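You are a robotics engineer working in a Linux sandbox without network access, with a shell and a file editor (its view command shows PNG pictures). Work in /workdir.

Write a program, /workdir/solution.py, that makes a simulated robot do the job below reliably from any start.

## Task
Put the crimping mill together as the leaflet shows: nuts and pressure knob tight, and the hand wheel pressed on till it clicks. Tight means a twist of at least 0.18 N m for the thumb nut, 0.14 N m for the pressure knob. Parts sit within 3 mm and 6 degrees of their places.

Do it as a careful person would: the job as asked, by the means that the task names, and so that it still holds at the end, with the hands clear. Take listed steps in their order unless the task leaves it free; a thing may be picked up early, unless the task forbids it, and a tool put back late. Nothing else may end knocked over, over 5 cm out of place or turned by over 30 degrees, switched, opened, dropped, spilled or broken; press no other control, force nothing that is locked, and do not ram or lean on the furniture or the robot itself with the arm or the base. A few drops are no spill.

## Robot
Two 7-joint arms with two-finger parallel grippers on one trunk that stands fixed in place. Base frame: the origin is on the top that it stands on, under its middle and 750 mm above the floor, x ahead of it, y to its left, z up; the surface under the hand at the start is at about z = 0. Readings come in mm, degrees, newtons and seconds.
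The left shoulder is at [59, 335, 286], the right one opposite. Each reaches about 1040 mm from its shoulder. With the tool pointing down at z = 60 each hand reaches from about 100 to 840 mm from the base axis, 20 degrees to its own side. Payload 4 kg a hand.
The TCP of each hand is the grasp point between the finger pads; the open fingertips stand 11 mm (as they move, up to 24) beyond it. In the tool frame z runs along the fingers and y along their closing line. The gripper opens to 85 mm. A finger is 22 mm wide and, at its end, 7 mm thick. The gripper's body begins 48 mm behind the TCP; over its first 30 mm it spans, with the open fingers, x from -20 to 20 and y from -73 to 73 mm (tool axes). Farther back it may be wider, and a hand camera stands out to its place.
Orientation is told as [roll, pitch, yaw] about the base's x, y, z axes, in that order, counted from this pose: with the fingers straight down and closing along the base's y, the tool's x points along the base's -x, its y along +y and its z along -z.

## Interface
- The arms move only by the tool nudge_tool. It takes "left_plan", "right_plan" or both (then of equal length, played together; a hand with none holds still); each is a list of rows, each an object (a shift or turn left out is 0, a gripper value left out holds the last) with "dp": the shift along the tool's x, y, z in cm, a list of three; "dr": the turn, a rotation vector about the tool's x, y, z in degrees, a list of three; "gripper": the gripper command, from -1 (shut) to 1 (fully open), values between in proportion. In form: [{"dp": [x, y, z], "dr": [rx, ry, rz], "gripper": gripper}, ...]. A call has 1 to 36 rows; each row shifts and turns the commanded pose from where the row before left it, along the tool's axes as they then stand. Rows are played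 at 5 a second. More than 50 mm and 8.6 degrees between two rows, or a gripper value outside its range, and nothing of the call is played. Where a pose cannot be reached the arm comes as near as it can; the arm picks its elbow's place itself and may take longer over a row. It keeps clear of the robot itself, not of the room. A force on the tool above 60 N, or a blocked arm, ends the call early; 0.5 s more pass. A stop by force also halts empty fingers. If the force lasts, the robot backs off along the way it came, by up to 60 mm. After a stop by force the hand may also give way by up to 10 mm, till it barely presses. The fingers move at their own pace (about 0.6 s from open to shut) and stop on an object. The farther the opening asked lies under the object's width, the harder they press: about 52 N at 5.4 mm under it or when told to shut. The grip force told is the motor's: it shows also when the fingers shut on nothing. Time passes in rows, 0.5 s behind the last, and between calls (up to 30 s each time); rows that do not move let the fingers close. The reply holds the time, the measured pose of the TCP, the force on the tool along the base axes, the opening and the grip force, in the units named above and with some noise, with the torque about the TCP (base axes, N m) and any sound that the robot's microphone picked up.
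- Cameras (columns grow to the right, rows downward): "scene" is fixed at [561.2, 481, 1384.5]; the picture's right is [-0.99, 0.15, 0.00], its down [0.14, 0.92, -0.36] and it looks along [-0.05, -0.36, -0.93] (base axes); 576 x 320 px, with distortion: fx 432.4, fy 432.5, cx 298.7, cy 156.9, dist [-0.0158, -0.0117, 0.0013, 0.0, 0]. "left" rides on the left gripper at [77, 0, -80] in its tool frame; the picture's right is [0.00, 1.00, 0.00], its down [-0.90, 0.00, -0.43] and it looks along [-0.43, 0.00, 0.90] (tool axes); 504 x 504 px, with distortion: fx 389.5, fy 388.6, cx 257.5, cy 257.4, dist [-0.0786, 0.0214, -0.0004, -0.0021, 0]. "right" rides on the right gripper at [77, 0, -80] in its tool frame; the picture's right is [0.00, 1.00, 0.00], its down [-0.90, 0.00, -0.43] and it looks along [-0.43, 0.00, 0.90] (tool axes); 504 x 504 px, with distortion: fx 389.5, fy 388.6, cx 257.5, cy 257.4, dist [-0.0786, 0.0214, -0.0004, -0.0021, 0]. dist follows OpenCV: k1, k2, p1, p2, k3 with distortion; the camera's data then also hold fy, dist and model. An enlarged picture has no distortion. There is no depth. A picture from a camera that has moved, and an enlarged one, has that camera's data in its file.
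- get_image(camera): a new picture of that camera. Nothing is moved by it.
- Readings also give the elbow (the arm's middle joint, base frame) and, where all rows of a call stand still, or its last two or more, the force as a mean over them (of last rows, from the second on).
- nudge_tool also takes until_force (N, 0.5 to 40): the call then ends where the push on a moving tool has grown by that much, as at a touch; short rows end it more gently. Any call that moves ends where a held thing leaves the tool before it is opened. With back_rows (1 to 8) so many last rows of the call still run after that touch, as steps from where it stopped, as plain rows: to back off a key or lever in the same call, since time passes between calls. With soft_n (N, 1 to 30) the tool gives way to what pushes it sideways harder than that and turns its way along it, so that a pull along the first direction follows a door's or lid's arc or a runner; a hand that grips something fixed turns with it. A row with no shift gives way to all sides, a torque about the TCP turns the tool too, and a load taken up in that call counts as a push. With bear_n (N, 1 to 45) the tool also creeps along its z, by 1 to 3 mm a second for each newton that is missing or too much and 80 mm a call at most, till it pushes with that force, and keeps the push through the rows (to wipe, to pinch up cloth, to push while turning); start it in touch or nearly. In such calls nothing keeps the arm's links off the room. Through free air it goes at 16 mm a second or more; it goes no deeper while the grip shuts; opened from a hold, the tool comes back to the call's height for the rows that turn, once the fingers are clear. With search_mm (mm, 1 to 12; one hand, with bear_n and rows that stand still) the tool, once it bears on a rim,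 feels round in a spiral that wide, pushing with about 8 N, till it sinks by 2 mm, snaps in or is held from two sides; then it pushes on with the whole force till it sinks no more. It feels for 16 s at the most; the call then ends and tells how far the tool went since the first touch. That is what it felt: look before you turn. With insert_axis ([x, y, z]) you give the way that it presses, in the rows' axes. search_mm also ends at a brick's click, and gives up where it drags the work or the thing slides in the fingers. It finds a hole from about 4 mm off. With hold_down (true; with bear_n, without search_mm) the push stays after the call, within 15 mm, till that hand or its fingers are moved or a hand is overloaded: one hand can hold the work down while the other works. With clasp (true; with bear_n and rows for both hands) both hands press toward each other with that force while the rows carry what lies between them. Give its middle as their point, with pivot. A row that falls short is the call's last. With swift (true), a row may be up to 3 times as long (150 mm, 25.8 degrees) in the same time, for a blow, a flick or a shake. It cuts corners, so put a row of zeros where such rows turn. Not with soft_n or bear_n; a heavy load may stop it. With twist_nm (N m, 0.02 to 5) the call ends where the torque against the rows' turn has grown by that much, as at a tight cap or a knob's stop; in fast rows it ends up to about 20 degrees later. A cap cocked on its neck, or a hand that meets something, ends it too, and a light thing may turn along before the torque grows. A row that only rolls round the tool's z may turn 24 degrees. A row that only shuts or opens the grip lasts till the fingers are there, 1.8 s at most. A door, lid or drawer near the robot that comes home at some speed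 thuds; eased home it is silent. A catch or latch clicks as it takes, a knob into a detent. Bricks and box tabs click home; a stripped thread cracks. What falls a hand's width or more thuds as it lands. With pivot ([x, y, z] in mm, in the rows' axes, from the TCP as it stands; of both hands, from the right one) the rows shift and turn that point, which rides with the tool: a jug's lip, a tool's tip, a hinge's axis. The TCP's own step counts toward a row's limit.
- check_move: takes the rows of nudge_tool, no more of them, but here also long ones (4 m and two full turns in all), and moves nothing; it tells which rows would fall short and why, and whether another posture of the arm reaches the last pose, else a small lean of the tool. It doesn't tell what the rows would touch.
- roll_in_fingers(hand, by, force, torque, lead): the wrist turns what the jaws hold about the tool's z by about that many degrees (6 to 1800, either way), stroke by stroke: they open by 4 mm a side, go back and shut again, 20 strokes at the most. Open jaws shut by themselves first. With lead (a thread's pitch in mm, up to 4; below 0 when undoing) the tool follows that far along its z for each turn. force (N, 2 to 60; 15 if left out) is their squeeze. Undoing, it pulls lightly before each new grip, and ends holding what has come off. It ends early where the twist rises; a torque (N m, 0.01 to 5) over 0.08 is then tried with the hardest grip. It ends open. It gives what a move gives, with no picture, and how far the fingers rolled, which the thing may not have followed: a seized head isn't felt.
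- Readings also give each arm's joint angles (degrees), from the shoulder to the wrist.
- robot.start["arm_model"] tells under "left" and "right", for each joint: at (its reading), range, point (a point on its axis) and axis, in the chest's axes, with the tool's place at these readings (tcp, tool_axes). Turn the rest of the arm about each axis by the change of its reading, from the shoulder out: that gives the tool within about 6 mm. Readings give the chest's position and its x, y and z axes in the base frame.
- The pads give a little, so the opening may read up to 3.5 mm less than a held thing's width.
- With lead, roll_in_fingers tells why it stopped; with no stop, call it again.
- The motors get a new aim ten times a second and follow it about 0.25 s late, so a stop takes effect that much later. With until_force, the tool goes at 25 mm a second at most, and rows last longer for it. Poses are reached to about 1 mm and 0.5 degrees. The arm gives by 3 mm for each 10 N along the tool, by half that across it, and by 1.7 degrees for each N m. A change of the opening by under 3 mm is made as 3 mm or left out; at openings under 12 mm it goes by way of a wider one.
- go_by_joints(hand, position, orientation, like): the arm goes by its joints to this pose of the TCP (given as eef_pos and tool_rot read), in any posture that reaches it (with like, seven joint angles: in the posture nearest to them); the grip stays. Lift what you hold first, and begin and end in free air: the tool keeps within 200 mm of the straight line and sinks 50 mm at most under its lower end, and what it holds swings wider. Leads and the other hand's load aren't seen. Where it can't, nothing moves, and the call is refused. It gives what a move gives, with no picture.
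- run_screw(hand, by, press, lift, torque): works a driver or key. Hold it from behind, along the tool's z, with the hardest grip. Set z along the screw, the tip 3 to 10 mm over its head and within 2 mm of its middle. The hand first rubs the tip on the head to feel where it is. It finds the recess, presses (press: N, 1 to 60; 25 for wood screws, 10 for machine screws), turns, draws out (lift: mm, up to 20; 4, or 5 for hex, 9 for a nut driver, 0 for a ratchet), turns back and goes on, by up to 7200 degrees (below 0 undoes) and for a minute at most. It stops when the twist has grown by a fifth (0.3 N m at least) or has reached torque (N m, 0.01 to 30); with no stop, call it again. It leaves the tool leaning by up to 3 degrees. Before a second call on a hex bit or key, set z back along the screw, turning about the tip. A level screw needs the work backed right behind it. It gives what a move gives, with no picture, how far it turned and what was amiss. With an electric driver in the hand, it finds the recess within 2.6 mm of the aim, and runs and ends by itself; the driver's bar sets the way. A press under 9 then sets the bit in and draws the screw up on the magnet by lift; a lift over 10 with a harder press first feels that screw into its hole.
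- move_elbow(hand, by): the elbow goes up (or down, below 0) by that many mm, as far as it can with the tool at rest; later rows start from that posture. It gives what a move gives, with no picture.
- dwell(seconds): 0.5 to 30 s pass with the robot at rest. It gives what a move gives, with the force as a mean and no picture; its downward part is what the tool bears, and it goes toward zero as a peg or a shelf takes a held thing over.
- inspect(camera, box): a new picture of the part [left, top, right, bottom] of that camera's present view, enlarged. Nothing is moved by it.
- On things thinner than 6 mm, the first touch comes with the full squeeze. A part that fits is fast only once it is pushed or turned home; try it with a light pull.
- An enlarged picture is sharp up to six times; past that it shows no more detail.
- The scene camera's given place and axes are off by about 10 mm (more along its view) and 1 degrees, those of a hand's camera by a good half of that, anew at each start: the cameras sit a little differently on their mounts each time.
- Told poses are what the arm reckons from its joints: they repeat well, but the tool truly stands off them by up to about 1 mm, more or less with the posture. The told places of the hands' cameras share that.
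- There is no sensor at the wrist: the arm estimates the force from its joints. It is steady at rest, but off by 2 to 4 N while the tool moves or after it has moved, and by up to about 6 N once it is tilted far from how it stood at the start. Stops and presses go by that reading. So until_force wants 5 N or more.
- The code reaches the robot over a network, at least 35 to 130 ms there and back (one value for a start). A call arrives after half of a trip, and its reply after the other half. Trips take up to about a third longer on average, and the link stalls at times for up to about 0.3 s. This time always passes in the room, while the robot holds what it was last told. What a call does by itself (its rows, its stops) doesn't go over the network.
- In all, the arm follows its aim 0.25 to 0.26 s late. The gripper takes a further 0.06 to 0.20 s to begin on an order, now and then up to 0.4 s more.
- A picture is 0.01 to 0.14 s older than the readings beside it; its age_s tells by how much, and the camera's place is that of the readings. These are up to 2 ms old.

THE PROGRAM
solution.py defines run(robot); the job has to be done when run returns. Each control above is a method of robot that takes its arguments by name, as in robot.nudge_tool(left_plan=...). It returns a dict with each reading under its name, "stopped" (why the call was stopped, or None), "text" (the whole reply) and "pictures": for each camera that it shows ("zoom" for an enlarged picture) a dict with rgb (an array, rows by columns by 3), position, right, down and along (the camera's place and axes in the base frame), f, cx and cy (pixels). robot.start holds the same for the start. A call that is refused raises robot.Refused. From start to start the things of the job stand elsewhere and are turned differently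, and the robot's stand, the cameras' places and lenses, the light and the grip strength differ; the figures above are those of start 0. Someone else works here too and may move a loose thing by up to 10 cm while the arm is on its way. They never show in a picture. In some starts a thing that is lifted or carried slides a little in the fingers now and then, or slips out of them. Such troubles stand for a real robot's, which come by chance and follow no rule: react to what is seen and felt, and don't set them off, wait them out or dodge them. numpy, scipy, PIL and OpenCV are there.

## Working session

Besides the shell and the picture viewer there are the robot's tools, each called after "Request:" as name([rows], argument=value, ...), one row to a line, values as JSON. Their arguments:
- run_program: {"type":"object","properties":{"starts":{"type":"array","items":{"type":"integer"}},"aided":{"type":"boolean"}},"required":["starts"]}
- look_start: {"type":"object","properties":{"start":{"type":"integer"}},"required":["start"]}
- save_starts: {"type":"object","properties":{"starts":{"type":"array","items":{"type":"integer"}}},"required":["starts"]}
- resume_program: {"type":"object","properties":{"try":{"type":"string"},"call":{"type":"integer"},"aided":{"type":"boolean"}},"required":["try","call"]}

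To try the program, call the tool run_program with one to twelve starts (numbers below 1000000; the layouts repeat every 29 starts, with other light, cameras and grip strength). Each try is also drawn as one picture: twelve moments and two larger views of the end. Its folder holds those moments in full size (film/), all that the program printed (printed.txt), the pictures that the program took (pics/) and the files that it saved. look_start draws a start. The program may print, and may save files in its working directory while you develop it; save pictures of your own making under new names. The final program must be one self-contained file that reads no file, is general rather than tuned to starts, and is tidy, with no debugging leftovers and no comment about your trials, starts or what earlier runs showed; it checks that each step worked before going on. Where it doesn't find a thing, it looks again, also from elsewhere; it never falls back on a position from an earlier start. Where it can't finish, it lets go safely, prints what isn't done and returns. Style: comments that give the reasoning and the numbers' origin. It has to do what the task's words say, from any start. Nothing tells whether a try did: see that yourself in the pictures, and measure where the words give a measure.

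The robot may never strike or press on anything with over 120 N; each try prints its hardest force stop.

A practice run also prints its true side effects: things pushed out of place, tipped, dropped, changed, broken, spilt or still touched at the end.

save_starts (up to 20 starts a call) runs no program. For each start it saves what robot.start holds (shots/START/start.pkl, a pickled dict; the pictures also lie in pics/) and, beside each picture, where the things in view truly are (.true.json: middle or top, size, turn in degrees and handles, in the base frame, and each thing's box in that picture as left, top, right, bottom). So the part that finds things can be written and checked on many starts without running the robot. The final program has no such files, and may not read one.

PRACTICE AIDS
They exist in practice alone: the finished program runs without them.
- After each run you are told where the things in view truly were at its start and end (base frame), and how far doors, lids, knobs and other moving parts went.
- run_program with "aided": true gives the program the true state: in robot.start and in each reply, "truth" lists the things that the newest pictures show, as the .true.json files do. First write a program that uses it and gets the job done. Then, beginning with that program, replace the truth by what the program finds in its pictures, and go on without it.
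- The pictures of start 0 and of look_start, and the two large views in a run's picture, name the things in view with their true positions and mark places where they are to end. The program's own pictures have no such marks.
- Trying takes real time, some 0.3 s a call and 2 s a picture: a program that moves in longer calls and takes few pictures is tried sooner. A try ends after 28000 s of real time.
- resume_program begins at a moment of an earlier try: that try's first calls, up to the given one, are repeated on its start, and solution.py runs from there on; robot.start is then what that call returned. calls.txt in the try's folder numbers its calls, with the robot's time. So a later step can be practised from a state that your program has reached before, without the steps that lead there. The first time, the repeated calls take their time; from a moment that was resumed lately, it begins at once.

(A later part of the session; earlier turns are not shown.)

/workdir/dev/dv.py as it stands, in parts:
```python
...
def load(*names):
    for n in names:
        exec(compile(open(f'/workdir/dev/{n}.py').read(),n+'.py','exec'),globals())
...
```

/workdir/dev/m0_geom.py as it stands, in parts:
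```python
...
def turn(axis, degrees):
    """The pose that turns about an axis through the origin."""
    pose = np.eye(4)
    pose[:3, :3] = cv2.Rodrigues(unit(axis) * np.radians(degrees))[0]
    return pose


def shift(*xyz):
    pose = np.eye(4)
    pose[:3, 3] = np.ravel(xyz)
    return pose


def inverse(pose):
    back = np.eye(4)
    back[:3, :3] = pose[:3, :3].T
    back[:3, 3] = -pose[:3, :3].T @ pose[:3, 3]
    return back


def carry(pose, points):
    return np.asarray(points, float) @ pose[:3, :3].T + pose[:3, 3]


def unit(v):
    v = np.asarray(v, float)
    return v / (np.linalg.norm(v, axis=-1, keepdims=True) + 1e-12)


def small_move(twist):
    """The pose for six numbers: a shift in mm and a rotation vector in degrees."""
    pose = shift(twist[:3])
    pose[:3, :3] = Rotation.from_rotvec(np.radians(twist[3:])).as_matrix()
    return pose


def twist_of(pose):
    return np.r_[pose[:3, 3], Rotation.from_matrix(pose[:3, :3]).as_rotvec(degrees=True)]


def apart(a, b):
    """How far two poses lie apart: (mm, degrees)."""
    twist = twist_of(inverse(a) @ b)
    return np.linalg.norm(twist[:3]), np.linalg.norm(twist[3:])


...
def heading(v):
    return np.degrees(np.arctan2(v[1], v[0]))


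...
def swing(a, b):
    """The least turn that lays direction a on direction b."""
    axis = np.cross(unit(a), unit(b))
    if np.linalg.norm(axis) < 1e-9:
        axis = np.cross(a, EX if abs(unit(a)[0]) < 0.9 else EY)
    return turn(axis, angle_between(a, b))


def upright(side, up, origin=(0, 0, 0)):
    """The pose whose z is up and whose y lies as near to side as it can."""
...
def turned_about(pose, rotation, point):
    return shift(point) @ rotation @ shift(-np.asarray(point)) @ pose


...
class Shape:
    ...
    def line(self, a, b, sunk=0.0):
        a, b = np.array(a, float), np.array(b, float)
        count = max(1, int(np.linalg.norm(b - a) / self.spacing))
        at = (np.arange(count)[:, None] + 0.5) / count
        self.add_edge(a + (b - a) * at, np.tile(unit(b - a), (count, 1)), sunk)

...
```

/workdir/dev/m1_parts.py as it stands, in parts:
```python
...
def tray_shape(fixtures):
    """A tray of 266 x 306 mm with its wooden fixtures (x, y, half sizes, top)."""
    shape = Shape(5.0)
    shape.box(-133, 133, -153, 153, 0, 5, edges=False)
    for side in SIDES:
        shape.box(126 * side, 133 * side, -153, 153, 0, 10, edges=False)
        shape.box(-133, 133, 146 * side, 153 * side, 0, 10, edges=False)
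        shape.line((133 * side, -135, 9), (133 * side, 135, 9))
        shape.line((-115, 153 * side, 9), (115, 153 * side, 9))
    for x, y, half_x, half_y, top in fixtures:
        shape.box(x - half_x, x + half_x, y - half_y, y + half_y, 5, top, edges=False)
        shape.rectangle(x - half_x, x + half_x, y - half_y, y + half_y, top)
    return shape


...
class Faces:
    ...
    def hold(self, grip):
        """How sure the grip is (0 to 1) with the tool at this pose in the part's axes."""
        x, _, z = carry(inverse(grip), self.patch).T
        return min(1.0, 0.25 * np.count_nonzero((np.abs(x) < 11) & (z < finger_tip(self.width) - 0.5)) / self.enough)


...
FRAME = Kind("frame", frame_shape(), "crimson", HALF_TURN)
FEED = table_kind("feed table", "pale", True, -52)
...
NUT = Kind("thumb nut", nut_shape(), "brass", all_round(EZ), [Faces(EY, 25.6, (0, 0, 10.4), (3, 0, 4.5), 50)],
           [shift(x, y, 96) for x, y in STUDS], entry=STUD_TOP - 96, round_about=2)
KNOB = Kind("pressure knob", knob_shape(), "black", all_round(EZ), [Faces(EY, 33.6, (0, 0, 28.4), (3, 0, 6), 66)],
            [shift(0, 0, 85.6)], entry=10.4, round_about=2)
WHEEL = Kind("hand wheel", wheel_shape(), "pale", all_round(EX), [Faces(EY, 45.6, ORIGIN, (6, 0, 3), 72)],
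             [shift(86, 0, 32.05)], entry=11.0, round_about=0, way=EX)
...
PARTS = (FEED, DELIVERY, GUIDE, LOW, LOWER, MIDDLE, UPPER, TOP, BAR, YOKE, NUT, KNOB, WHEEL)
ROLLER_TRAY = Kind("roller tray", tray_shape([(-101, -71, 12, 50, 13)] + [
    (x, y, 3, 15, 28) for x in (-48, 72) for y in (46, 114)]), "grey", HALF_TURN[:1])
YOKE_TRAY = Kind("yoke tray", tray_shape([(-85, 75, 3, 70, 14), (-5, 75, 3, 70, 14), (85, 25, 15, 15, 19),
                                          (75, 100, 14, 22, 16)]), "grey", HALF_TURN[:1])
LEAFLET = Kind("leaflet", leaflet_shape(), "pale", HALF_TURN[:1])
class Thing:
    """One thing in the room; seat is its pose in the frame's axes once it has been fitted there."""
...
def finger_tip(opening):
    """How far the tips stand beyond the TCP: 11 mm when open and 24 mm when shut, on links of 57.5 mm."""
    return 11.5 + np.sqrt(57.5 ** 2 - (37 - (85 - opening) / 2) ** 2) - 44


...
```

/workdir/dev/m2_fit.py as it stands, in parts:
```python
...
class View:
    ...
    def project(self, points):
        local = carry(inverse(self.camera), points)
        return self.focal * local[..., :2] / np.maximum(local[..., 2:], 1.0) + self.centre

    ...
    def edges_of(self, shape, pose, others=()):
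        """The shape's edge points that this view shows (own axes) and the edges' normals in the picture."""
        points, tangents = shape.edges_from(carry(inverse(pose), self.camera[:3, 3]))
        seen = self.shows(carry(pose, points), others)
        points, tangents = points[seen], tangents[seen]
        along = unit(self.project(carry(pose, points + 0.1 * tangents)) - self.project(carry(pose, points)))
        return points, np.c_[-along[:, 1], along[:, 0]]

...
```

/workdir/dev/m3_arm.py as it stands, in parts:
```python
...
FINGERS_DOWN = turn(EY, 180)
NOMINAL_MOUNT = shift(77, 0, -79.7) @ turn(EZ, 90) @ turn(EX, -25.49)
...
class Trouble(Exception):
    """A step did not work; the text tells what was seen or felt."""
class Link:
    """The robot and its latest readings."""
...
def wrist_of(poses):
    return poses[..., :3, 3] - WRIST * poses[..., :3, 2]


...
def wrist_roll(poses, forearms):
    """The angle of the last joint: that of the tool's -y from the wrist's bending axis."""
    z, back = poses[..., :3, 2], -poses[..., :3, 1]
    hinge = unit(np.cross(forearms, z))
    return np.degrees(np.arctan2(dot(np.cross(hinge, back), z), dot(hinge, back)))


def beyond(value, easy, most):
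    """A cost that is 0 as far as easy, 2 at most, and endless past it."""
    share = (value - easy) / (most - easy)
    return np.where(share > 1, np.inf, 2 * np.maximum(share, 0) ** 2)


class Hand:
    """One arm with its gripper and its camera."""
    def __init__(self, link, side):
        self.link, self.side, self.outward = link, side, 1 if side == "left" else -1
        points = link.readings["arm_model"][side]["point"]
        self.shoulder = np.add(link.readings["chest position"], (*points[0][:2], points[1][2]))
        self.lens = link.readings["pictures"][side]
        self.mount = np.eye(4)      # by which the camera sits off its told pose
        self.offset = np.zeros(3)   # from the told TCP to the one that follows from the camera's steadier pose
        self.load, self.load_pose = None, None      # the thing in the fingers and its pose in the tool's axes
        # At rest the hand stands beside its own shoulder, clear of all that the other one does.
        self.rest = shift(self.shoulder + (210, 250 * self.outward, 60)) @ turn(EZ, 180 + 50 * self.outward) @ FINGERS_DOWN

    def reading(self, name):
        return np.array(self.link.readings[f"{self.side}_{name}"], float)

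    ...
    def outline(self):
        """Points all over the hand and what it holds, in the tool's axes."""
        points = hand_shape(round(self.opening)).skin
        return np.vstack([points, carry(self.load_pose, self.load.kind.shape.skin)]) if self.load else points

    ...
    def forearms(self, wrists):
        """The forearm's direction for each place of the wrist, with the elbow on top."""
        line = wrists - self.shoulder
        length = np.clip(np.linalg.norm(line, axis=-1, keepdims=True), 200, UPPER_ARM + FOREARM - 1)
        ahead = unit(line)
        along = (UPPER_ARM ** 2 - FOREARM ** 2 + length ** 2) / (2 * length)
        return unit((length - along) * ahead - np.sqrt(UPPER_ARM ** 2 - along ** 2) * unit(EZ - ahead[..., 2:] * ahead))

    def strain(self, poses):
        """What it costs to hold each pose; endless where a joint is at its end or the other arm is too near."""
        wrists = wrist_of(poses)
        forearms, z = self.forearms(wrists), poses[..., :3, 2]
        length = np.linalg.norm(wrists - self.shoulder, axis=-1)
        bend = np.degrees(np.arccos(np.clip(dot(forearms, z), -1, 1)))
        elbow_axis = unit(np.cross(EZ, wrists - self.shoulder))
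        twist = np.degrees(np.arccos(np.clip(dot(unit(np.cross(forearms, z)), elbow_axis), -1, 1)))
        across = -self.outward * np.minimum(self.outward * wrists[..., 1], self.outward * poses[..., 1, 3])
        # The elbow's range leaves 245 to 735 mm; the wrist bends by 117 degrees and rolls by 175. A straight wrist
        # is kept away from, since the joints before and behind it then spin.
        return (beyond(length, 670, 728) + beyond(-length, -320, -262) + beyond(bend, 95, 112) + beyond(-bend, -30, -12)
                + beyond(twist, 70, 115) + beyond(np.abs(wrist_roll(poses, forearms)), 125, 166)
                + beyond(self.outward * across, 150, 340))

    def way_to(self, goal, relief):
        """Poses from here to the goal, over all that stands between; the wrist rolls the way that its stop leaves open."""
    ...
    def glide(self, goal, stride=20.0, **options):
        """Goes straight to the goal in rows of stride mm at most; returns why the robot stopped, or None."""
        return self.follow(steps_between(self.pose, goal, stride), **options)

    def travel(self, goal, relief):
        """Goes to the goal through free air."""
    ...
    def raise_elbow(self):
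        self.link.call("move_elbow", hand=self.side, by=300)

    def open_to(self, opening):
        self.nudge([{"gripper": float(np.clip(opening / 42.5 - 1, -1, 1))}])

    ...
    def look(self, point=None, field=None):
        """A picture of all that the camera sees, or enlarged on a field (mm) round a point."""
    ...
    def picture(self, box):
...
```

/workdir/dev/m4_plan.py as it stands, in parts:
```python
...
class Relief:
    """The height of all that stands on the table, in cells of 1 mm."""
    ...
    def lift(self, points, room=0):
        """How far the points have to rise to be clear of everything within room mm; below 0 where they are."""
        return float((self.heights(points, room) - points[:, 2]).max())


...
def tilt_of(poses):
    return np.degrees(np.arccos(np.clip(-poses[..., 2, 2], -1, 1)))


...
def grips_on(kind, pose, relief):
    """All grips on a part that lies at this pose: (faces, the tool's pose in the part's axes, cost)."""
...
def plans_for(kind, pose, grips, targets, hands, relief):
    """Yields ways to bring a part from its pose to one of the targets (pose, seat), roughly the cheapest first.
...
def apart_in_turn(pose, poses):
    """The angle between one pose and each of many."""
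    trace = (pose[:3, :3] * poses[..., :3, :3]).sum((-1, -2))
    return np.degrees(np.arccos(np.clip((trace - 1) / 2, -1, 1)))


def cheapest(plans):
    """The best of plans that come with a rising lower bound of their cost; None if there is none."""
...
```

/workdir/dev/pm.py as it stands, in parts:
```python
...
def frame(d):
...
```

View /tmp/a.png

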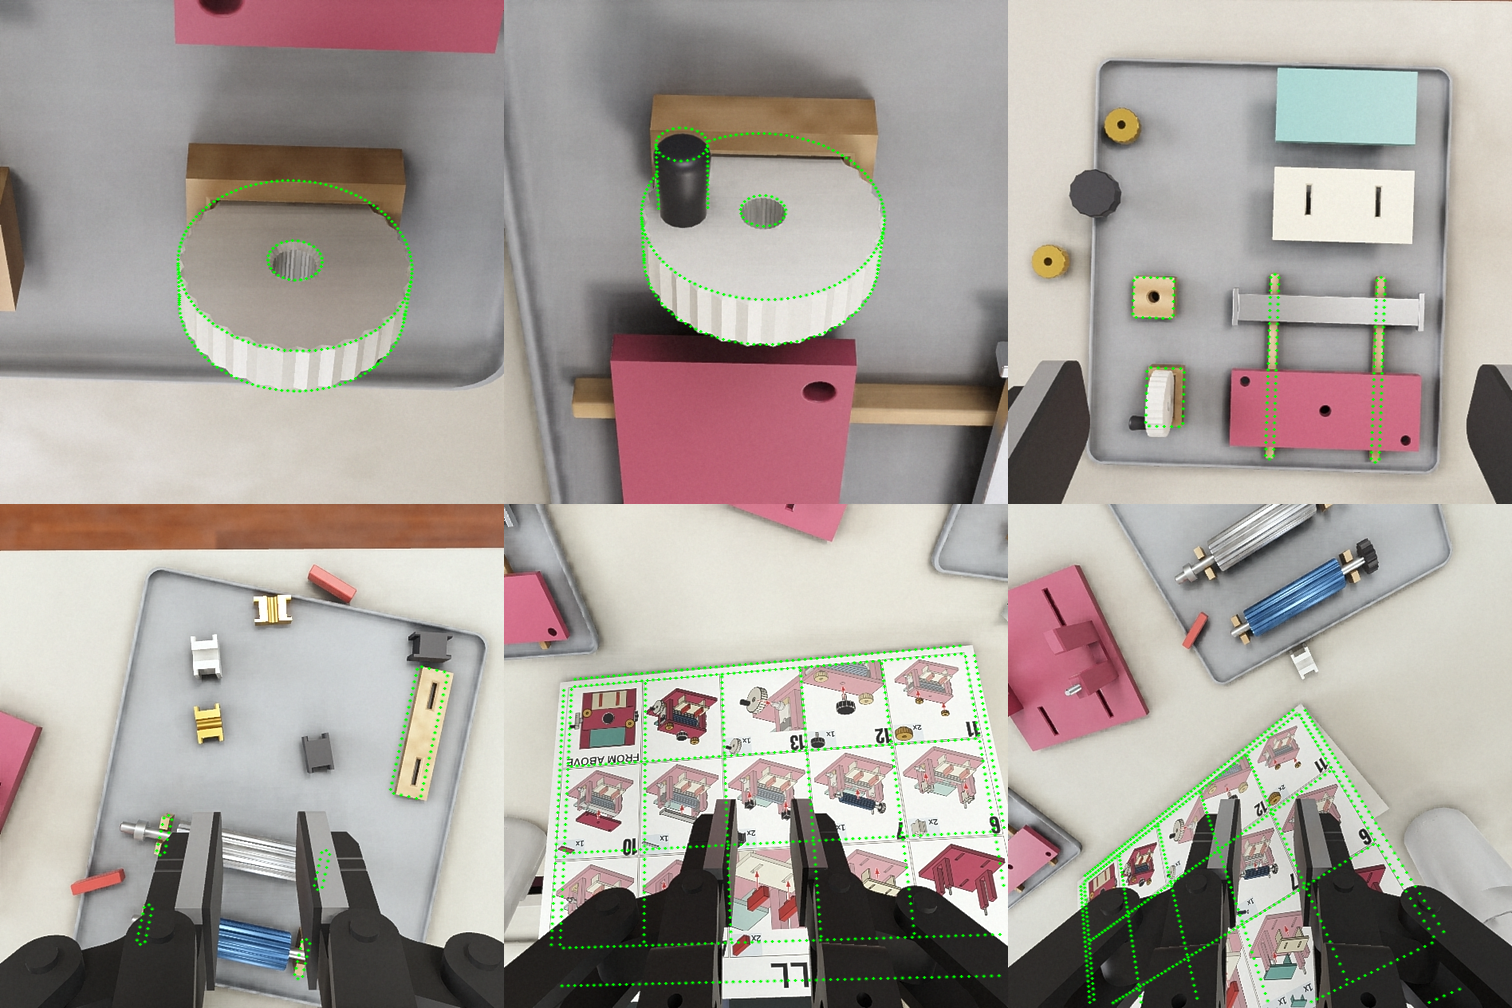

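```bash
cd /workdir/dev; python3 - <<'E'
s=open('m1_parts.py').read()
s=s.replace('''        shape.box(126 * side, 133 * side, -153, 153, 0, 10, edges=False)
        shape.box(-133, 133, 146 * side, 153 * side, 0, 10, edges=False)
        shape.line((133 * side, -135, 9), (133 * side, 135, 9))
        shape.line((-115, 153 * side, 9), (115, 153 * side, 9))''','''        shape.box(128 * side, 133 * side, -153, 153, 0, 10, edges=False)
        shape.box(-133, 133, 148 * side, 153 * side, 0, 10, edges=False)
        shape.line((133 * side, -135, 10), (133 * side, 135, 10))
        shape.line((-115, 153 * side, 10), (115, 153 * side, 10))''')
open('m1_parts.py','w').write(s)
E
cat > m6_room.py <<'E'
# ---------------------------------------------------------------- what is known of the room
def levelled(pose):
    return upright(pose[:3, 1], EZ, pose[:3, 3])


def information_about(axes, spread):
    """A spread (mm, degrees) that holds in these axes, given in a part's own, as an information matrix for the part."""
    back = axes[:3, :3].T
    lever = np.cross(np.eye(3), axes[:3, 3]).T * np.pi / 180
    change = np.block([[back, back @ lever], [np.zeros((3, 3)), back]])
    return change.T @ np.diag(1 / np.square(np.array(spread, float))) @ change


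class Room:
    """The two hands and all that they have seen."""

    def __init__(self, robot):
        self.link = Link(robot)
        self.hands = [Hand(self.link, side) for side in ("left", "right")]
        self.frame, self.scenery, self.parts = None, [], []

    def standing(self, *without):
        """All things that no hand holds, but for these."""
        held = [hand.load for hand in self.hands]
        return [thing for thing in (self.frame, *self.scenery, *self.parts)
                if thing and thing not in held and thing not in without]

    def relief(self, *without):
        return Relief(self.standing(*without), self.frame.pose[2, 3])

    def around(self, thing, pose=None):
        """The shapes and poses of what stands near enough to hide some of a thing."""
        middle = carry(thing.pose if pose is None else pose, thing.kind.middle)
        near = [(other.kind.shape, other.pose) for other in self.standing(thing)
                if np.linalg.norm(other.middle - middle) < other.kind.radius + thing.kind.radius + 30]
        return near + [(hand.load.kind.shape, hand.pose @ hand.load_pose) for hand in self.hands
                       if hand.load and hand.load is not thing]

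    def move_frame(self, pose):
        self.frame.pose = pose
        for thing in self.parts:
            if thing.seat is not None:
                thing.pose = pose @ thing.seat

    def other(self, hand):
        return self.hands[1 - self.hands.index(hand)]

    def make_way_for(self, hand):
        idle = self.other(hand)
        if apart(idle.pose, idle.rest)[0] > 20:
            idle.travel(idle.rest, self.relief())

    def viewpoint(self, hand, point, distance, roll, pitch=0.0):
        """The tool's pose that has the point in the middle of the picture.

        roll is about the wrist's roll there. With a pitch of 0 the tool is upright, with 25.5 the camera is.
        """
        pose = turn(EZ, heading(point - hand.shoulder) + 180 - roll) @ FINGERS_DOWN @ turn(EY, pitch)
        return shift(point - carry(pose @ NOMINAL_MOUNT, distance * EZ)) @ pose

    def calibrate(self, hand):
        """Finds how the camera truly sits on the hand: seen from all sides, the frame must stand at one place."""
        self.make_way_for(hand)
        views = []
        for roll, pitch in ((-115, 20), (-70, -12), (0, 28), (0, -12), (70, -12), (115, 20))[::hand.outward]:
            goal = self.viewpoint(hand, self.frame.middle, 300, roll, pitch)
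            if np.isfinite(hand.strain(goal)):
                hand.travel(goal, self.relief())
                views.append(hand.look(self.frame.middle, 250))
        for reach in (12, 3):
            fits = [fit_edges(FRAME.shape, self.frame.pose, [view], reach, (10, 10, 10, 2, 2, 2)) for view in views]
            good = [(view, fit) for view, fit in zip(views, fits) if fit.support > 0.3]
            if len(good) < 3:
                raise Trouble(f"the {hand.side} camera shows the frame in only {len(good)} pictures")
            # Beside what the picture leaves open, the arm's told pose is off by about 0.3 mm and 0.1 degrees.
            weights = [np.linalg.cholesky(np.linalg.inv(np.linalg.inv(fit.information) + np.diag([0.09] * 3 + [0.01] * 3))).T
                       for _, fit in good]
            sights = [(view.told, inverse(view.camera) @ fit.pose) for view, fit in good]

            def misses(x):
                mount, back = small_move(x[:6]), inverse(self.frame.pose @ small_move(x[6:]))
                each = [weight @ twist_of(back @ told @ mount @ seen) for weight, (told, seen) in zip(weights, sights)]
                return np.concatenate([*each, x[:6] / (6, 6, 6, 0.6, 0.6, 0.6)])

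            found = least_squares(misses, np.r_[twist_of(hand.mount), np.zeros(6)], loss="soft_l1", f_scale=2).x
            hand.mount = small_move(found[:6])
            self.move_frame(levelled(self.frame.pose @ small_move(found[6:])))
            for view in views:
                view.camera = view.told @ hand.mount

    def sight_frame(self, views):
        """Takes the frame's pose afresh from these pictures."""
        fit = fit_edges(FRAME.shape, self.frame.pose, views, 4, (3, 3, 1, 0.1, 0.1, 2), self.around(self.frame),
                        levelled(self.frame.pose))
        if fit.support < 0.3:
            raise Trouble("the frame isn't seen where it stood")
        self.move_frame(fit.pose)


E
cat > m7_job.py <<'E'
# ---------------------------------------------------------------- the job
HOVER = 5.0     # mm before a part would engage, where it is lined up by sight


class Job(Room):
    def free_seats(self, kind):
        taken = [thing.seat[:3, 3] for thing in self.parts if thing.kind is kind and thing.seat is not None]
        return [seat for seat in kind.seats if all(np.linalg.norm(seat[:3, 3] - place) > 10 for place in taken)]

    def seat_targets(self, kind):
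        return [(self.frame.pose @ seat @ twin, seat @ twin) for seat in self.free_seats(kind) for twin in kind.twins]

    def plan(self, thing, hands=None):
        relief = self.relief(thing)
        hands = {hand: np.linalg.norm(hand.pose[:2, 3] - thing.middle[:2]) / 600 for hand in hands or self.hands}
        grips = grips_on(thing.kind, thing.pose, relief)
        plan = cheapest(plans_for(thing.kind, thing.pose, grips, self.seat_targets(thing.kind), hands, relief))
        if not plan:
            raise Trouble(f"no grip brings the {thing.kind.name} to its seat")
        return plan

    # -------- taking
    def examine(self, thing, plan):
        """Takes the part's pose afresh, from two places just over it."""
        hand, relief = plan.hand, self.relief()
        ready = shift(0, 0, 45) @ thing.pose @ plan.grip
        # With the tool 60 mm back the camera is right over the part, which gives 25 degrees between the two sights.
        sides = [shift(0, 0, 10) @ ready @ shift(x, y, 0) for x, y in ((-60, 0), (-30, 50), (-30, -50), (50, 0), (0, 0))]
        aside = next((pose for pose in sides if np.isfinite(hand.strain(pose))), ready)
        views = []
        for pose in (aside, ready):
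            hand.travel(shift(0, 0, max(0, relief.lift(carry(pose, hand.outline()), 12) + 12)) @ pose, relief)
            views.append(hand.look(thing.middle, 2 * thing.kind.radius + 30))
        fit = fit_edges(thing.kind.shape, thing.pose, views, 4, (4, 4, 2, 5, 5, 5), self.around(thing))
        if fit.support < 0.3:
            raise Trouble(f"the {thing.kind.name} isn't seen where it lay")
        thing.pose = fit.pose

    def take(self, thing, plan):
        hand, faces = plan.hand, plan.faces
        goal = thing.pose @ plan.grip
        up = unit(EZ - goal[2, 1] * goal[:3, 1])
        hand.open_to(faces.width + APPROACH_SLACK)
        above = shift(up * (2 * min(thing.kind.radius, 15) + 10)) @ goal
        if hand.glide(above) or hand.glide(goal, 5, until_force=8):
            hand.glide(above)
            raise Trouble(f"the fingers met something on their way down to the {thing.kind.name}")
        hand.open_to(0)
        if not -4.5 < hand.opening - faces.width < 2:
            width = hand.opening
            hand.open_to(max(width, faces.width) + APPROACH_SLACK)
            hand.glide(above)
            raise Trouble(f"the fingers shut to {width:.1f} mm on the {thing.kind.name}, which is {faces.width} mm wide")
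        # The pads centre the part and square it with themselves.
        held = inverse(hand.pose) @ thing.pose
        axes = held @ faces.axes
        held = turned_about(held, swing(axes[:3, 1], np.sign(axes[1, 1]) * EY), axes[:3, 3])
        hand.load, hand.load_pose = thing, shift(0, -axes[1, 3], 0) @ held
        hand.glide(above, 8)
        self.check_hold(hand, faces)

    def check_hold(self, hand, faces):
        if hand.opening < faces.width - 5:
            thing, hand.load = hand.load, None
            raise Trouble(f"the {thing.kind.name} has left the fingers")

    def sight_load(self, hand, faces, views):
        """Takes afresh how the part sits in the fingers; the pads leave it free only to slide and turn between them."""
        thing, tool = hand.load, views[0].tool
        pads = inverse(hand.load_pose)
        pads[:3, 3] = faces.axes[:3, 3]
        prior = information_about(pads, (1.0, 0.3, 0.7, 0.5, 2.0, 0.5))
        pose = tool @ hand.load_pose
        fit = fit_edges(thing.kind.shape, pose, views, 3, prior, self.around(thing, pose))
        if fit.support < 0.3:
            raise Trouble(f"the {thing.kind.name} isn't seen in the fingers as it was taken")
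        hand.load_pose = inverse(tool) @ fit.pose

    # -------- fitting
    def tool_for(self, hand, seat, short):
        """The tool's pose that holds its load so many mm short of the seat."""
        return self.frame.pose @ shift(hand.load.kind.way * short) @ seat @ inverse(hand.load_pose)

    def line_up(self, plan):
        """Brings the load before its seat and corrects by sight, with the load and the frame in the same pictures."""
        hand, kind = plan.hand, plan.hand.load.kind
        hand.travel(self.tool_for(hand, plan.seat, kind.entry + HOVER + 6), self.relief())
        for _ in range(4):
            self.check_hold(hand, plan.faces)
            middle = carry(hand.pose @ hand.load_pose, kind.middle)
            views = [hand.look(middle, 2 * kind.radius + 25), hand.look()]
            self.sight_load(hand, plan.faces, views)
            self.sight_frame(views)
            goal = self.tool_for(hand, plan.seat, kind.entry + HOVER)
            distance, angle = apart(hand.pose, goal)
            if distance < 0.4 and angle < 0.4:
                return
            hand.glide(goal, 8)

    def lower_in(self, plan):
        hand = plan.hand
        self.line_up(plan)
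        goal = self.tool_for(hand, plan.seat, plan.drop)
        stopped = hand.glide(goal, 4, until_force=8)
        short = hand.pose[2, 3] - goal[2, 3]
        print("lowered", hand.load.kind.name, stopped, round(short, 2), hand.reading("wrist_force"))
        if short > 2:
            raise Trouble(f"the {hand.load.kind.name} stops {short:.1f} mm short")

    def let_go(self, plan):
        hand = plan.hand
        thing, hand.load = hand.load, None
        thing.pose = hand.pose @ hand.load_pose
        hand.open_to(plan.faces.width + RELEASE_SLACK)
        hand.glide(shift(0, 0, 35 + thing.kind.entry * 0.5) @ hand.pose, 10)
        return thing

    def confirm(self, thing, plan):
        hand = plan.hand
        thing.seat = plan.seat
        self.move_frame(self.frame.pose)
        hand.open_to(85)
        views = [hand.look(thing.middle, 2 * thing.kind.radius + 25), hand.look()]
        self.sight_frame(views)
        fit = fit_edges(thing.kind.shape, thing.pose, views, 3, (0.5, 0.5, 3, 2, 2, 1), self.around(thing))
        print("seated", thing.kind.name, round(fit.support, 2), fit.count, twist_of(inverse(thing.pose) @ fit.pose).round(2))

    def fit_part(self, kind):
        thing = next(thing for thing in self.parts if thing.kind is kind and thing.seat is None)
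        plan = self.plan(thing)
        self.make_way_for(plan.hand)
        self.examine(thing, plan)
        plan = self.plan(thing, [plan.hand])
        print(kind.name, plan.hand.side, "cost", round(plan.cost, 2), "drop", round(plan.drop, 1), "tilt",
              round(tilt_of(thing.pose @ plan.grip)), "lean", round(tilt_of(plan.target @ plan.grip)), "hold", round(plan.faces.hold(plan.grip), 2))
        self.take(thing, plan)
        self.lower_in(plan)
        self.let_go(plan)
        self.confirm(thing, plan)


E
cat > x_log.py <<'E'
# ---- development only: logging, overlays, state
import pickle, time, os, traceback
np.set_printoptions(precision=2, suppress=True, linewidth=200)
_LOG = open("log.txt", "w")
_N = {"call": 0, "fit": 0, "t0": time.time()}
_print = print
def print(*a, **k):
    _print(*a, file=_LOG, **k); _LOG.flush()
_call = Link.call
def _logged(self, control, **a):
    t = time.time()
    r = _call(self, control, **a)
    _N["call"] += 1
    if control != "inspect":
        side = a.get("hand") or ("left" if "left_plan" in a else "right")
        rows = a.get(side + "_plan", [])
        opts = {k: v for k, v in a.items() if not k.endswith("_plan") and k != "hand"}
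        extra = [l for l in r["text"].split("\n") if not l.startswith(("left_", "right_", "chest", "time_s", "left joints", "right joints"))]
        print(f"   #{_N['call']} t={r.get('time_s')} real={time.time()-t:.1f} {control[:6]} {side[0]} n={len(rows)} {opts or ''} p={r.get(side+'_eef_pos')} r={r.get(side+'_tool_rot')} F={r.get(side+'_wrist_force')} M={r.get(side+'_moment')} w={r.get(side+'_width')} g={r.get(side+'_grip_force')} {r['stopped'] or ''} {extra or ''}")
    return r
Link.call = _logged
_fit = fit_edges
_SAVE = {"on": True}
def fit_edges(shape, pose, views, reach, spread, others=(), expected=None):
    f = _fit(shape, pose, views, reach, spread, others, expected)
    if _SAVE["on"]:
        name = next((k.name for k in (*PARTS, FRAME, ROLLER_TRAY, YOKE_TRAY, LEAFLET) if k.shape is shape), "?")
        _N["fit"] += 1
        print(f"      fit{_N['fit']} {name} sup={f.support:.2f} n={f.count} moved={twist_of(inverse(pose) @ f.pose)}")
        ims = []
        for v in views[:3]:
            im = np.ascontiguousarray(v.rgb.copy())
            for u in v.project(carry(f.pose, v.edges_of(shape, f.pose, others)[0])):
                cv2.circle(im, (int(u[0] * 16), int(u[1] * 16)), 12, (0, 255, 0), -1, cv2.LINE_AA, 4)
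            ims.append(im)
        cv2.imwrite(f"fit{_N['fit']:03d}.jpg", np.hstack(ims)[:, :, ::-1], [1, 80])
    return f
KINDS = {k.name: k for k in (*PARTS, FRAME, ROLLER_TRAY, YOKE_TRAY, LEAFLET)}
def save_state(job, tag):
    th = lambda t: (t.kind.name, t.pose, t.seat)
    st = dict(frame=th(job.frame), scenery=[th(t) for t in job.scenery], parts=[th(t) for t in job.parts],
              hands=[(h.mount, h.offset, {k: v for k, v in h.lens.items()}) for h in job.hands], arm_model=job.link.readings["arm_model"])
    pickle.dump(st, open(f"state_{_N['call']}.pkl", "wb"))
    print(f"== state {tag} at call {_N['call']} real {time.time()-_N['t0']:.0f}")
def load_state(robot, path):
    st = pickle.load(open(path, "rb"))
    _N["call"] = int(path.split("_")[-1][:-4])
    class R:
        def __getattr__(s, n): return getattr(robot, n)
    r = R(); r.start = dict(robot.start, arm_model=st["arm_model"], pictures={s: h[2] for s, h in zip(("left", "right"), st["hands"])})
    job = Job(r)
    def th(n, p, s):
        t = Thing(KINDS[n], p); t.seat = s; return t
    job.frame = th(*st["frame"]); job.scenery = [th(*t) for t in st["scenery"]]; job.parts = [th(*t) for t in st["parts"]]
    for h, (m, o, _) in zip(job.hands, st["hands"]): h.mount, h.offset = m, o
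    return job
def thing_from_truth(t):
    k = KINDS[{"mill frame": "frame", "top yoke": "yoke"}.get(t["name"], t["name"])]
    R = turn(EZ, t["yaw"] + (90 if k.round_about == 0 else 0) + (180 if k is FEED else 0))
    return Thing(k, shift(np.array(t["centre"]) - R[:3, :3] @ k.middle) @ R)
E
cat > x_run.py <<'E'
def seed(job, robot):
    things = [thing_from_truth(t) for t in pickle.load(open("/workdir/dev/truth3.pkl", "rb"))]
    job.frame, job.parts = things[0], things[1:]
    s = pickle.load(open("/workdir/dev/seeds3.pkl", "rb"))
    job.parts += [Thing(NUT, s["nut2"]), Thing(KNOB, s["knob"]), Thing(WHEEL, s["wheel"])]
    flat = lambda p: upright(p[:3, 1], EZ, (*p[:2, 3], 0.5))
    job.scenery = [Thing(YOKE_TRAY, flat(s["ytray"])), Thing(ROLLER_TRAY, flat(s["rtray"])), Thing(LEAFLET, flat(s["leaf"]))]

def run(robot):
    try:
        job = Job(robot)
        seed(job, robot)
        for hand in job.hands:
            hand.raise_elbow()
        for hand in job.hands[::-1]:
            job.calibrate(hand)
            print(hand.side, twist_of(hand.mount), twist_of(job.frame.pose))
        for kind in PARTS[:4]:
            for _ in kind.seats:
                save_state(job, kind.name)
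                job.fit_part(kind)
        save_state(job, "end")
    except Exception:
        print(traceback.format_exc())
        _print(traceback.format_exc()[-600:])
E
cat > build.py <<'E'
import sys,glob,os
os.chdir('/workdir/dev')
mods=sorted(glob.glob('m[0-8]_*.py'))
tail=sys.argv[1:] or ['m9_run.py']
open('/workdir/solution.py','w').write(''.join(open(m).read() for m in mods+tail).rstrip()+'\n')
E
cat > t.py <<'E'
import json,pickle,sys
sys.path.insert(0,'/workdir')
pickle.dump(json.load(open('../shots/3/pics/000_scene.true.json'))['things'],open('truth3.pkl','wb'))
import os; os.chdir('/tmp')
exec(open('/workdir/solution.py').read())
class R: start=pickle.load(open('/workdir/shots/3/start.pkl','rb'))
job=Job(R); seed(job,R)
for h in job.hands:
    _print(h.side,h.strain(h.pose),h.strain(h.rest),wrist_roll(h.pose,unit(wrist_of(h.pose)-h.reading('elbow'))),h.reading('joint angles'))
    _print([float(h.strain(job.viewpoint(h,job.frame.middle,300,r,p)).round(1)) for r,p in ((-115, 20), (-70, -12), (0, 28), (0, -12), (70, -12), (115, 20))])
    t=time.time(); w=h.way_to(h.rest,job.relief()); _print(len(w),time.time()-t,apart(w[-1],h.rest),max(apart(a,b)[1] for a,b in zip(w,w[1:])))
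for kind in PARTS:
    for _ in kind.seats:
        thing=next(t for t in job.parts if t.kind is kind and t.seat is None)
        t=time.time(); plan=job.plan(thing)
        _print(kind.name, plan.hand.side, "cost", round(plan.cost, 2), "drop", round(plan.drop, 1), "tilt",round(tilt_of(thing.pose @ plan.grip)), "lean", round(tilt_of(plan.target @ plan.grip)), "hold", round(plan.faces.hold(plan.grip), 2),'tip',carry(plan.grip,finger_tip(plan.faces.width)*EZ),round(time.time()-t,2))
        thing.seat=plan.seat; job.move_frame(job.frame.pose)
for t in job.parts: pass
E
python3 build.py x_log.py x_run.py; python3 t.py; grep -o '"name": "[a-z]* roller[^}]*' ../shots/3/pics/000_scene.true.json
```

```text
left 0.9605590092805217 0.0 137.62274283023484 [ -0.5  23.2 -38.4  93.4  15.2  68.9 138.9]
[inf, inf, 0.0, inf, inf, inf]
38 0.4567263126373291 (np.float64(3.0945690878483365e-10), np.float64(2.901735202174089e-12)) 7.753914040818574
right inf 0.0 -132.5602993801352 [-43.4  40.3 -86.3  94.2  40.5  84.3 133.5]
[0.0, 0.0, 0.0, 3.8, 0.0, 0.0]
40 0.1117098331451416 (np.float64(3.094572637934276e-10), np.float64(2.9829956208555553e-12)) 5.938817045893859
feed table left cost 0.39 drop 0.0 tilt 0 lean 0 hold 1.0 tip [ 0.    0.   32.96] 0.05
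delivery table left cost 1.88 drop 0.0 tilt 10 lean 10 hold 1.0 tip [-1.17  0.   31.37] 0.04
paper guide right cost 1.37 drop 0.0 tilt 0 lean 0 hold 0.81 tip [ 0.   -0.    1.24] 0.08
paper guide right cost 0.24 drop 1.6 tilt 0 lean 0 hold 1.0 tip [ 0.   -0.   -3.76] 0.06
low bearing right cost 1.05 drop 14.7 tilt 0 lean 0 hold 0.99 tip [-0.   -0.   -4.71] 0.08
low bearing right cost 2.79 drop 9.7 tilt 0 lean 0 hold 0.52 tip [-0.   -0.    0.29] 0.07
lower roller right cost 0.65 drop 10.0 tilt 0 lean 0 hold 1.0 tip [ 0.    0.   -3.29] 0.12
middle bearing right cost 1.65 drop 12.0 tilt 10 lean 10 hold 1.0 tip [ -0.    -2.99 -10.4 ] 0.08
middle bearing right cost 1.09 drop 13.9 tilt 0 lean 0 hold 1.0 tip [  0.    -0.   -12.71] 0.07
upper roller right cost 0.44 drop 0.0 tilt 0 lean 0 hold 1.0 tip [ 0.    0.   -4.25] 0.11
top bearing right cost 1.79 drop 5.2 tilt 0 lean 0 hold 0.76 tip [-0.   -0.    0.29] 0.08
top bearing right cost 1.05 drop 13.5 tilt 0 lean 0 hold 1.0 tip [ 0.   -0.   -7.71] 0.07
pressure bar left cost 0.31 drop 0.0 tilt 0 lean 0 hold 1.0 tip [ 0.    0.   -6.25] 0.04
yoke left cost 0.37 drop 0.0 tilt 0 lean 0 hold 1.0 tip [ 0.    0.   -6.25] 0.05
thumb nut left cost 0.69 drop 0.0 tilt 0 lean 0 hold 1.0 tip [0.   0.   5.42] 0.3
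thumb nut left cost 0.79 drop 0.0 tilt 0 lean 0 hold 1.0 tip [-0.    0.    3.65] 0.28
pressure knob left cost 0.65 drop 0.0 tilt 0 lean 0 hold 1.0 tip [-0.    0.   20.15] 0.24
hand wheel left cost 2.45 drop 0.0 tilt 11 lean 31 hold 1.0 tip [-1.08  6.11 -0.  ] 0.14
"name": "lower roller", "centre": [496.0, -372.0, 25.0], "size": [27.0, 27.0, 175.0], "yaw": 168.0, "tilt": 90, "foot_top_z": [10.0, 40.0], "box": [167, 112, 231, 134]
"name": "upper roller", "centre": [428.0, -369.0, 25.0], "size": [27.0, 27.0, 153.0], "yaw": 168.0, "tilt": 90, "foot_top_z": [10.0, 40.0], "box": [175, 90, 231, 112]
```

```bash
cd /workdir/dev; python3 - <<'E'
s=open('m3_arm.py').read()
s=s.replace("across = -self.outward * np.minimum(self.outward * wrists[..., 1], self.outward * poses[..., 1, 3])","across = -np.minimum(self.outward * wrists[..., 1], self.outward * poses[..., 1, 3])")
s=s.replace("beyond(self.outward * across, 150, 340))","beyond(across, 150, 340))")
open('m3_arm.py','w').write(s)
s=open('m6_room.py').read()
a=s.index('    def viewpoint('); b=s.index('    def calibrate(')
s=s[:a]+'''    def viewpoints(self, hand, point, distances, steepest=30):
        """Poses of the tool, within easy reach, that have the point in the middle of the picture: (poses, costs)."""
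        tilts = [np.eye(4)] + [turn(turn(EZ, way)[:3, 0], tilt) for tilt in range(15, steepest + 1, 15) for way in range(0, 360, 45)]
        turns = np.array([tilt @ turn(EZ, yaw) @ FINGERS_DOWN for tilt in tilts for yaw in range(0, 360, 20)])
        poses = np.array([shift(point - carry(pose @ NOMINAL_MOUNT, distance * EZ)) @ pose
                          for distance in distances for pose in turns])
        costs, relief, outline = hand.strain(poses), self.relief(), hand.outline()[::3]
        usable = [n for n in np.flatnonzero(costs < 2) if relief.lift(carry(poses[n], outline), 12) < -15]
        return poses[usable], costs[usable]

'''+s[b:]
a=s.index('        views = []\n        for roll, pitch'); b=s.index('        for reach in (12, 3):')
s=s[:a]+'''        poses, costs = self.viewpoints(hand, self.frame.middle, (280,))
        steep = (poses @ NOMINAL_MOUNT)[:, 2, 2] < -0.65
        poses, costs, chosen = poses[steep], costs[steep], []
        for _ in range(6):      # each one as unlike the others as can be, in its turn and in its tilt
            unlike = [0.15 * apart_in_turn(pose, poses) + 57 * np.linalg.norm(poses[:, 2, :3] - pose[2, :3], axis=1) for pose in chosen]
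            chosen.append(poses[np.argmax(np.min(unlike, axis=0, initial=90) - 8 * costs)])
        views = []
        for goal in sorted(chosen, key=lambda pose: hand.outward * -wrist_roll(pose, hand.forearms(wrist_of(pose)))):
            hand.travel(goal, self.relief())
            views.append(hand.look(self.frame.middle, 250))
'''+s[b:]
open('m6_room.py','w').write(s)
s=open('x_log.py').read()
s=s.replace("(90 if k.round_about == 0 else 0)","(-90 if k.round_about == 0 else 0)")
open('x_log.py','w').write(s)
s=open('x_run.py').read()
s=s.replace('''            hand.raise_elbow()
''','''            hand.travel(hand.rest, job.relief())
            hand.raise_elbow()
''')
open('x_run.py','w').write(s)
E
python3 build.py x_log.py x_run.py
```

```text
(no output)
```

Request:
run_program(starts=[3])

```text
start 3: the program ran to its end; ended at 157 s after 101 calls; force stops 0; side effects: mill guide is still touched; picture: runs/011_start3/film.png
truly, at the start (base frame, mm): mill frame middle [544.0, -120.0, 55.0], turned -112.0 degrees; low bearing middle [591.0, -352.0, 11.0], turned -83.0 degrees; low bearing middle [677.0, -401.0, 11.0], turned 3.0 degrees; middle bearing middle [374.0, -333.0, 14.0], turned -102.0 degrees; middle bearing middle [640.0, -351.0, 19.0], turned -86.0 degrees; top bearing middle [648.0, -520.0, 14.0], turned -4.0 degrees; top bearing middle [568.0, -435.0, 14.0], turned 99.0 degrees; lower roller middle [496.0, -372.0, 25.0], turned 168.0 degrees; upper roller middle [428.0, -369.0, 25.0], turned 168.0 degrees; pressure bar middle [490.0, 147.0, 18.0], turned 89.0 degrees; top yoke middle [415.0, 149.0, 18.0], turned 89.0 degrees; feed table middle [565.0, 141.0, 25.0], turned 89.0 degrees; delivery table middle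 [633.0, 140.0, 25.0], turned 89.0 degrees; paper guide middle [697.0, -446.0, 10.0], turned -31.0 degrees; paper guide middle [471.0, -267.0, 15.0], turned -165.0 degrees; thumb nut middle [625.0, 302.0, 13.0], turned -153.0 degrees
truly, at the end (base frame, mm): mill frame middle [544.0, -120.0, 55.0], turned -112.0 degrees; low bearing middle [591.0, -352.0, 11.0], turned -83.0 degrees; low bearing middle [677.0, -401.0, 11.0], turned 3.0 degrees; middle bearing middle [374.0, -333.0, 14.0], turned -102.0 degrees; middle bearing middle [640.0, -351.0, 19.0], turned -86.0 degrees; top bearing middle [648.0, -520.0, 14.0], turned -4.0 degrees; top bearing middle [568.0, -435.0, 14.0], turned 99.0 degrees; lower roller middle [496.0, -372.0, 25.0], turned 168.0 degrees; upper roller middle [428.0, -369.0, 25.0], turned 168.0 degrees; pressure bar middle [490.0, 147.0, 18.0], turned 89.0 degrees; top yoke middle [415.0, 149.0, 18.0], turned 89.0 degrees; feed table middle [496.0, -100.0, 26.0], turned 68.0 degrees; delivery table middle [592.0, -140.0, 26.0], turned -112.0 degrees; paper guide middle [484.0, -121.0, 57.0], turned 68.0 degrees; paper guide middle [471.0, -267.0, 15.0], turned -165.0 degrees; thumb nut middle [625.0, 302.0, 13.0], turned -153.0 degrees
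Traceback (most recent call last):
  File "solution.py", line 1316, in run
    job.fit_part(kind)
    ~~~~~~~~~~~~^^^^^^
  File "solution.py", line 1230, in fit_part
    self.lower_in(plan)
    ~~~~~~~~~~~~~^^^^^^
  File "solution.py", line 1201, in lower_in
    raise Trouble(f"the {hand.load.kind.name} stops {short:.1f} mm short")
<run_path>.Trouble: the paper guide stops 4.9 mm short
```

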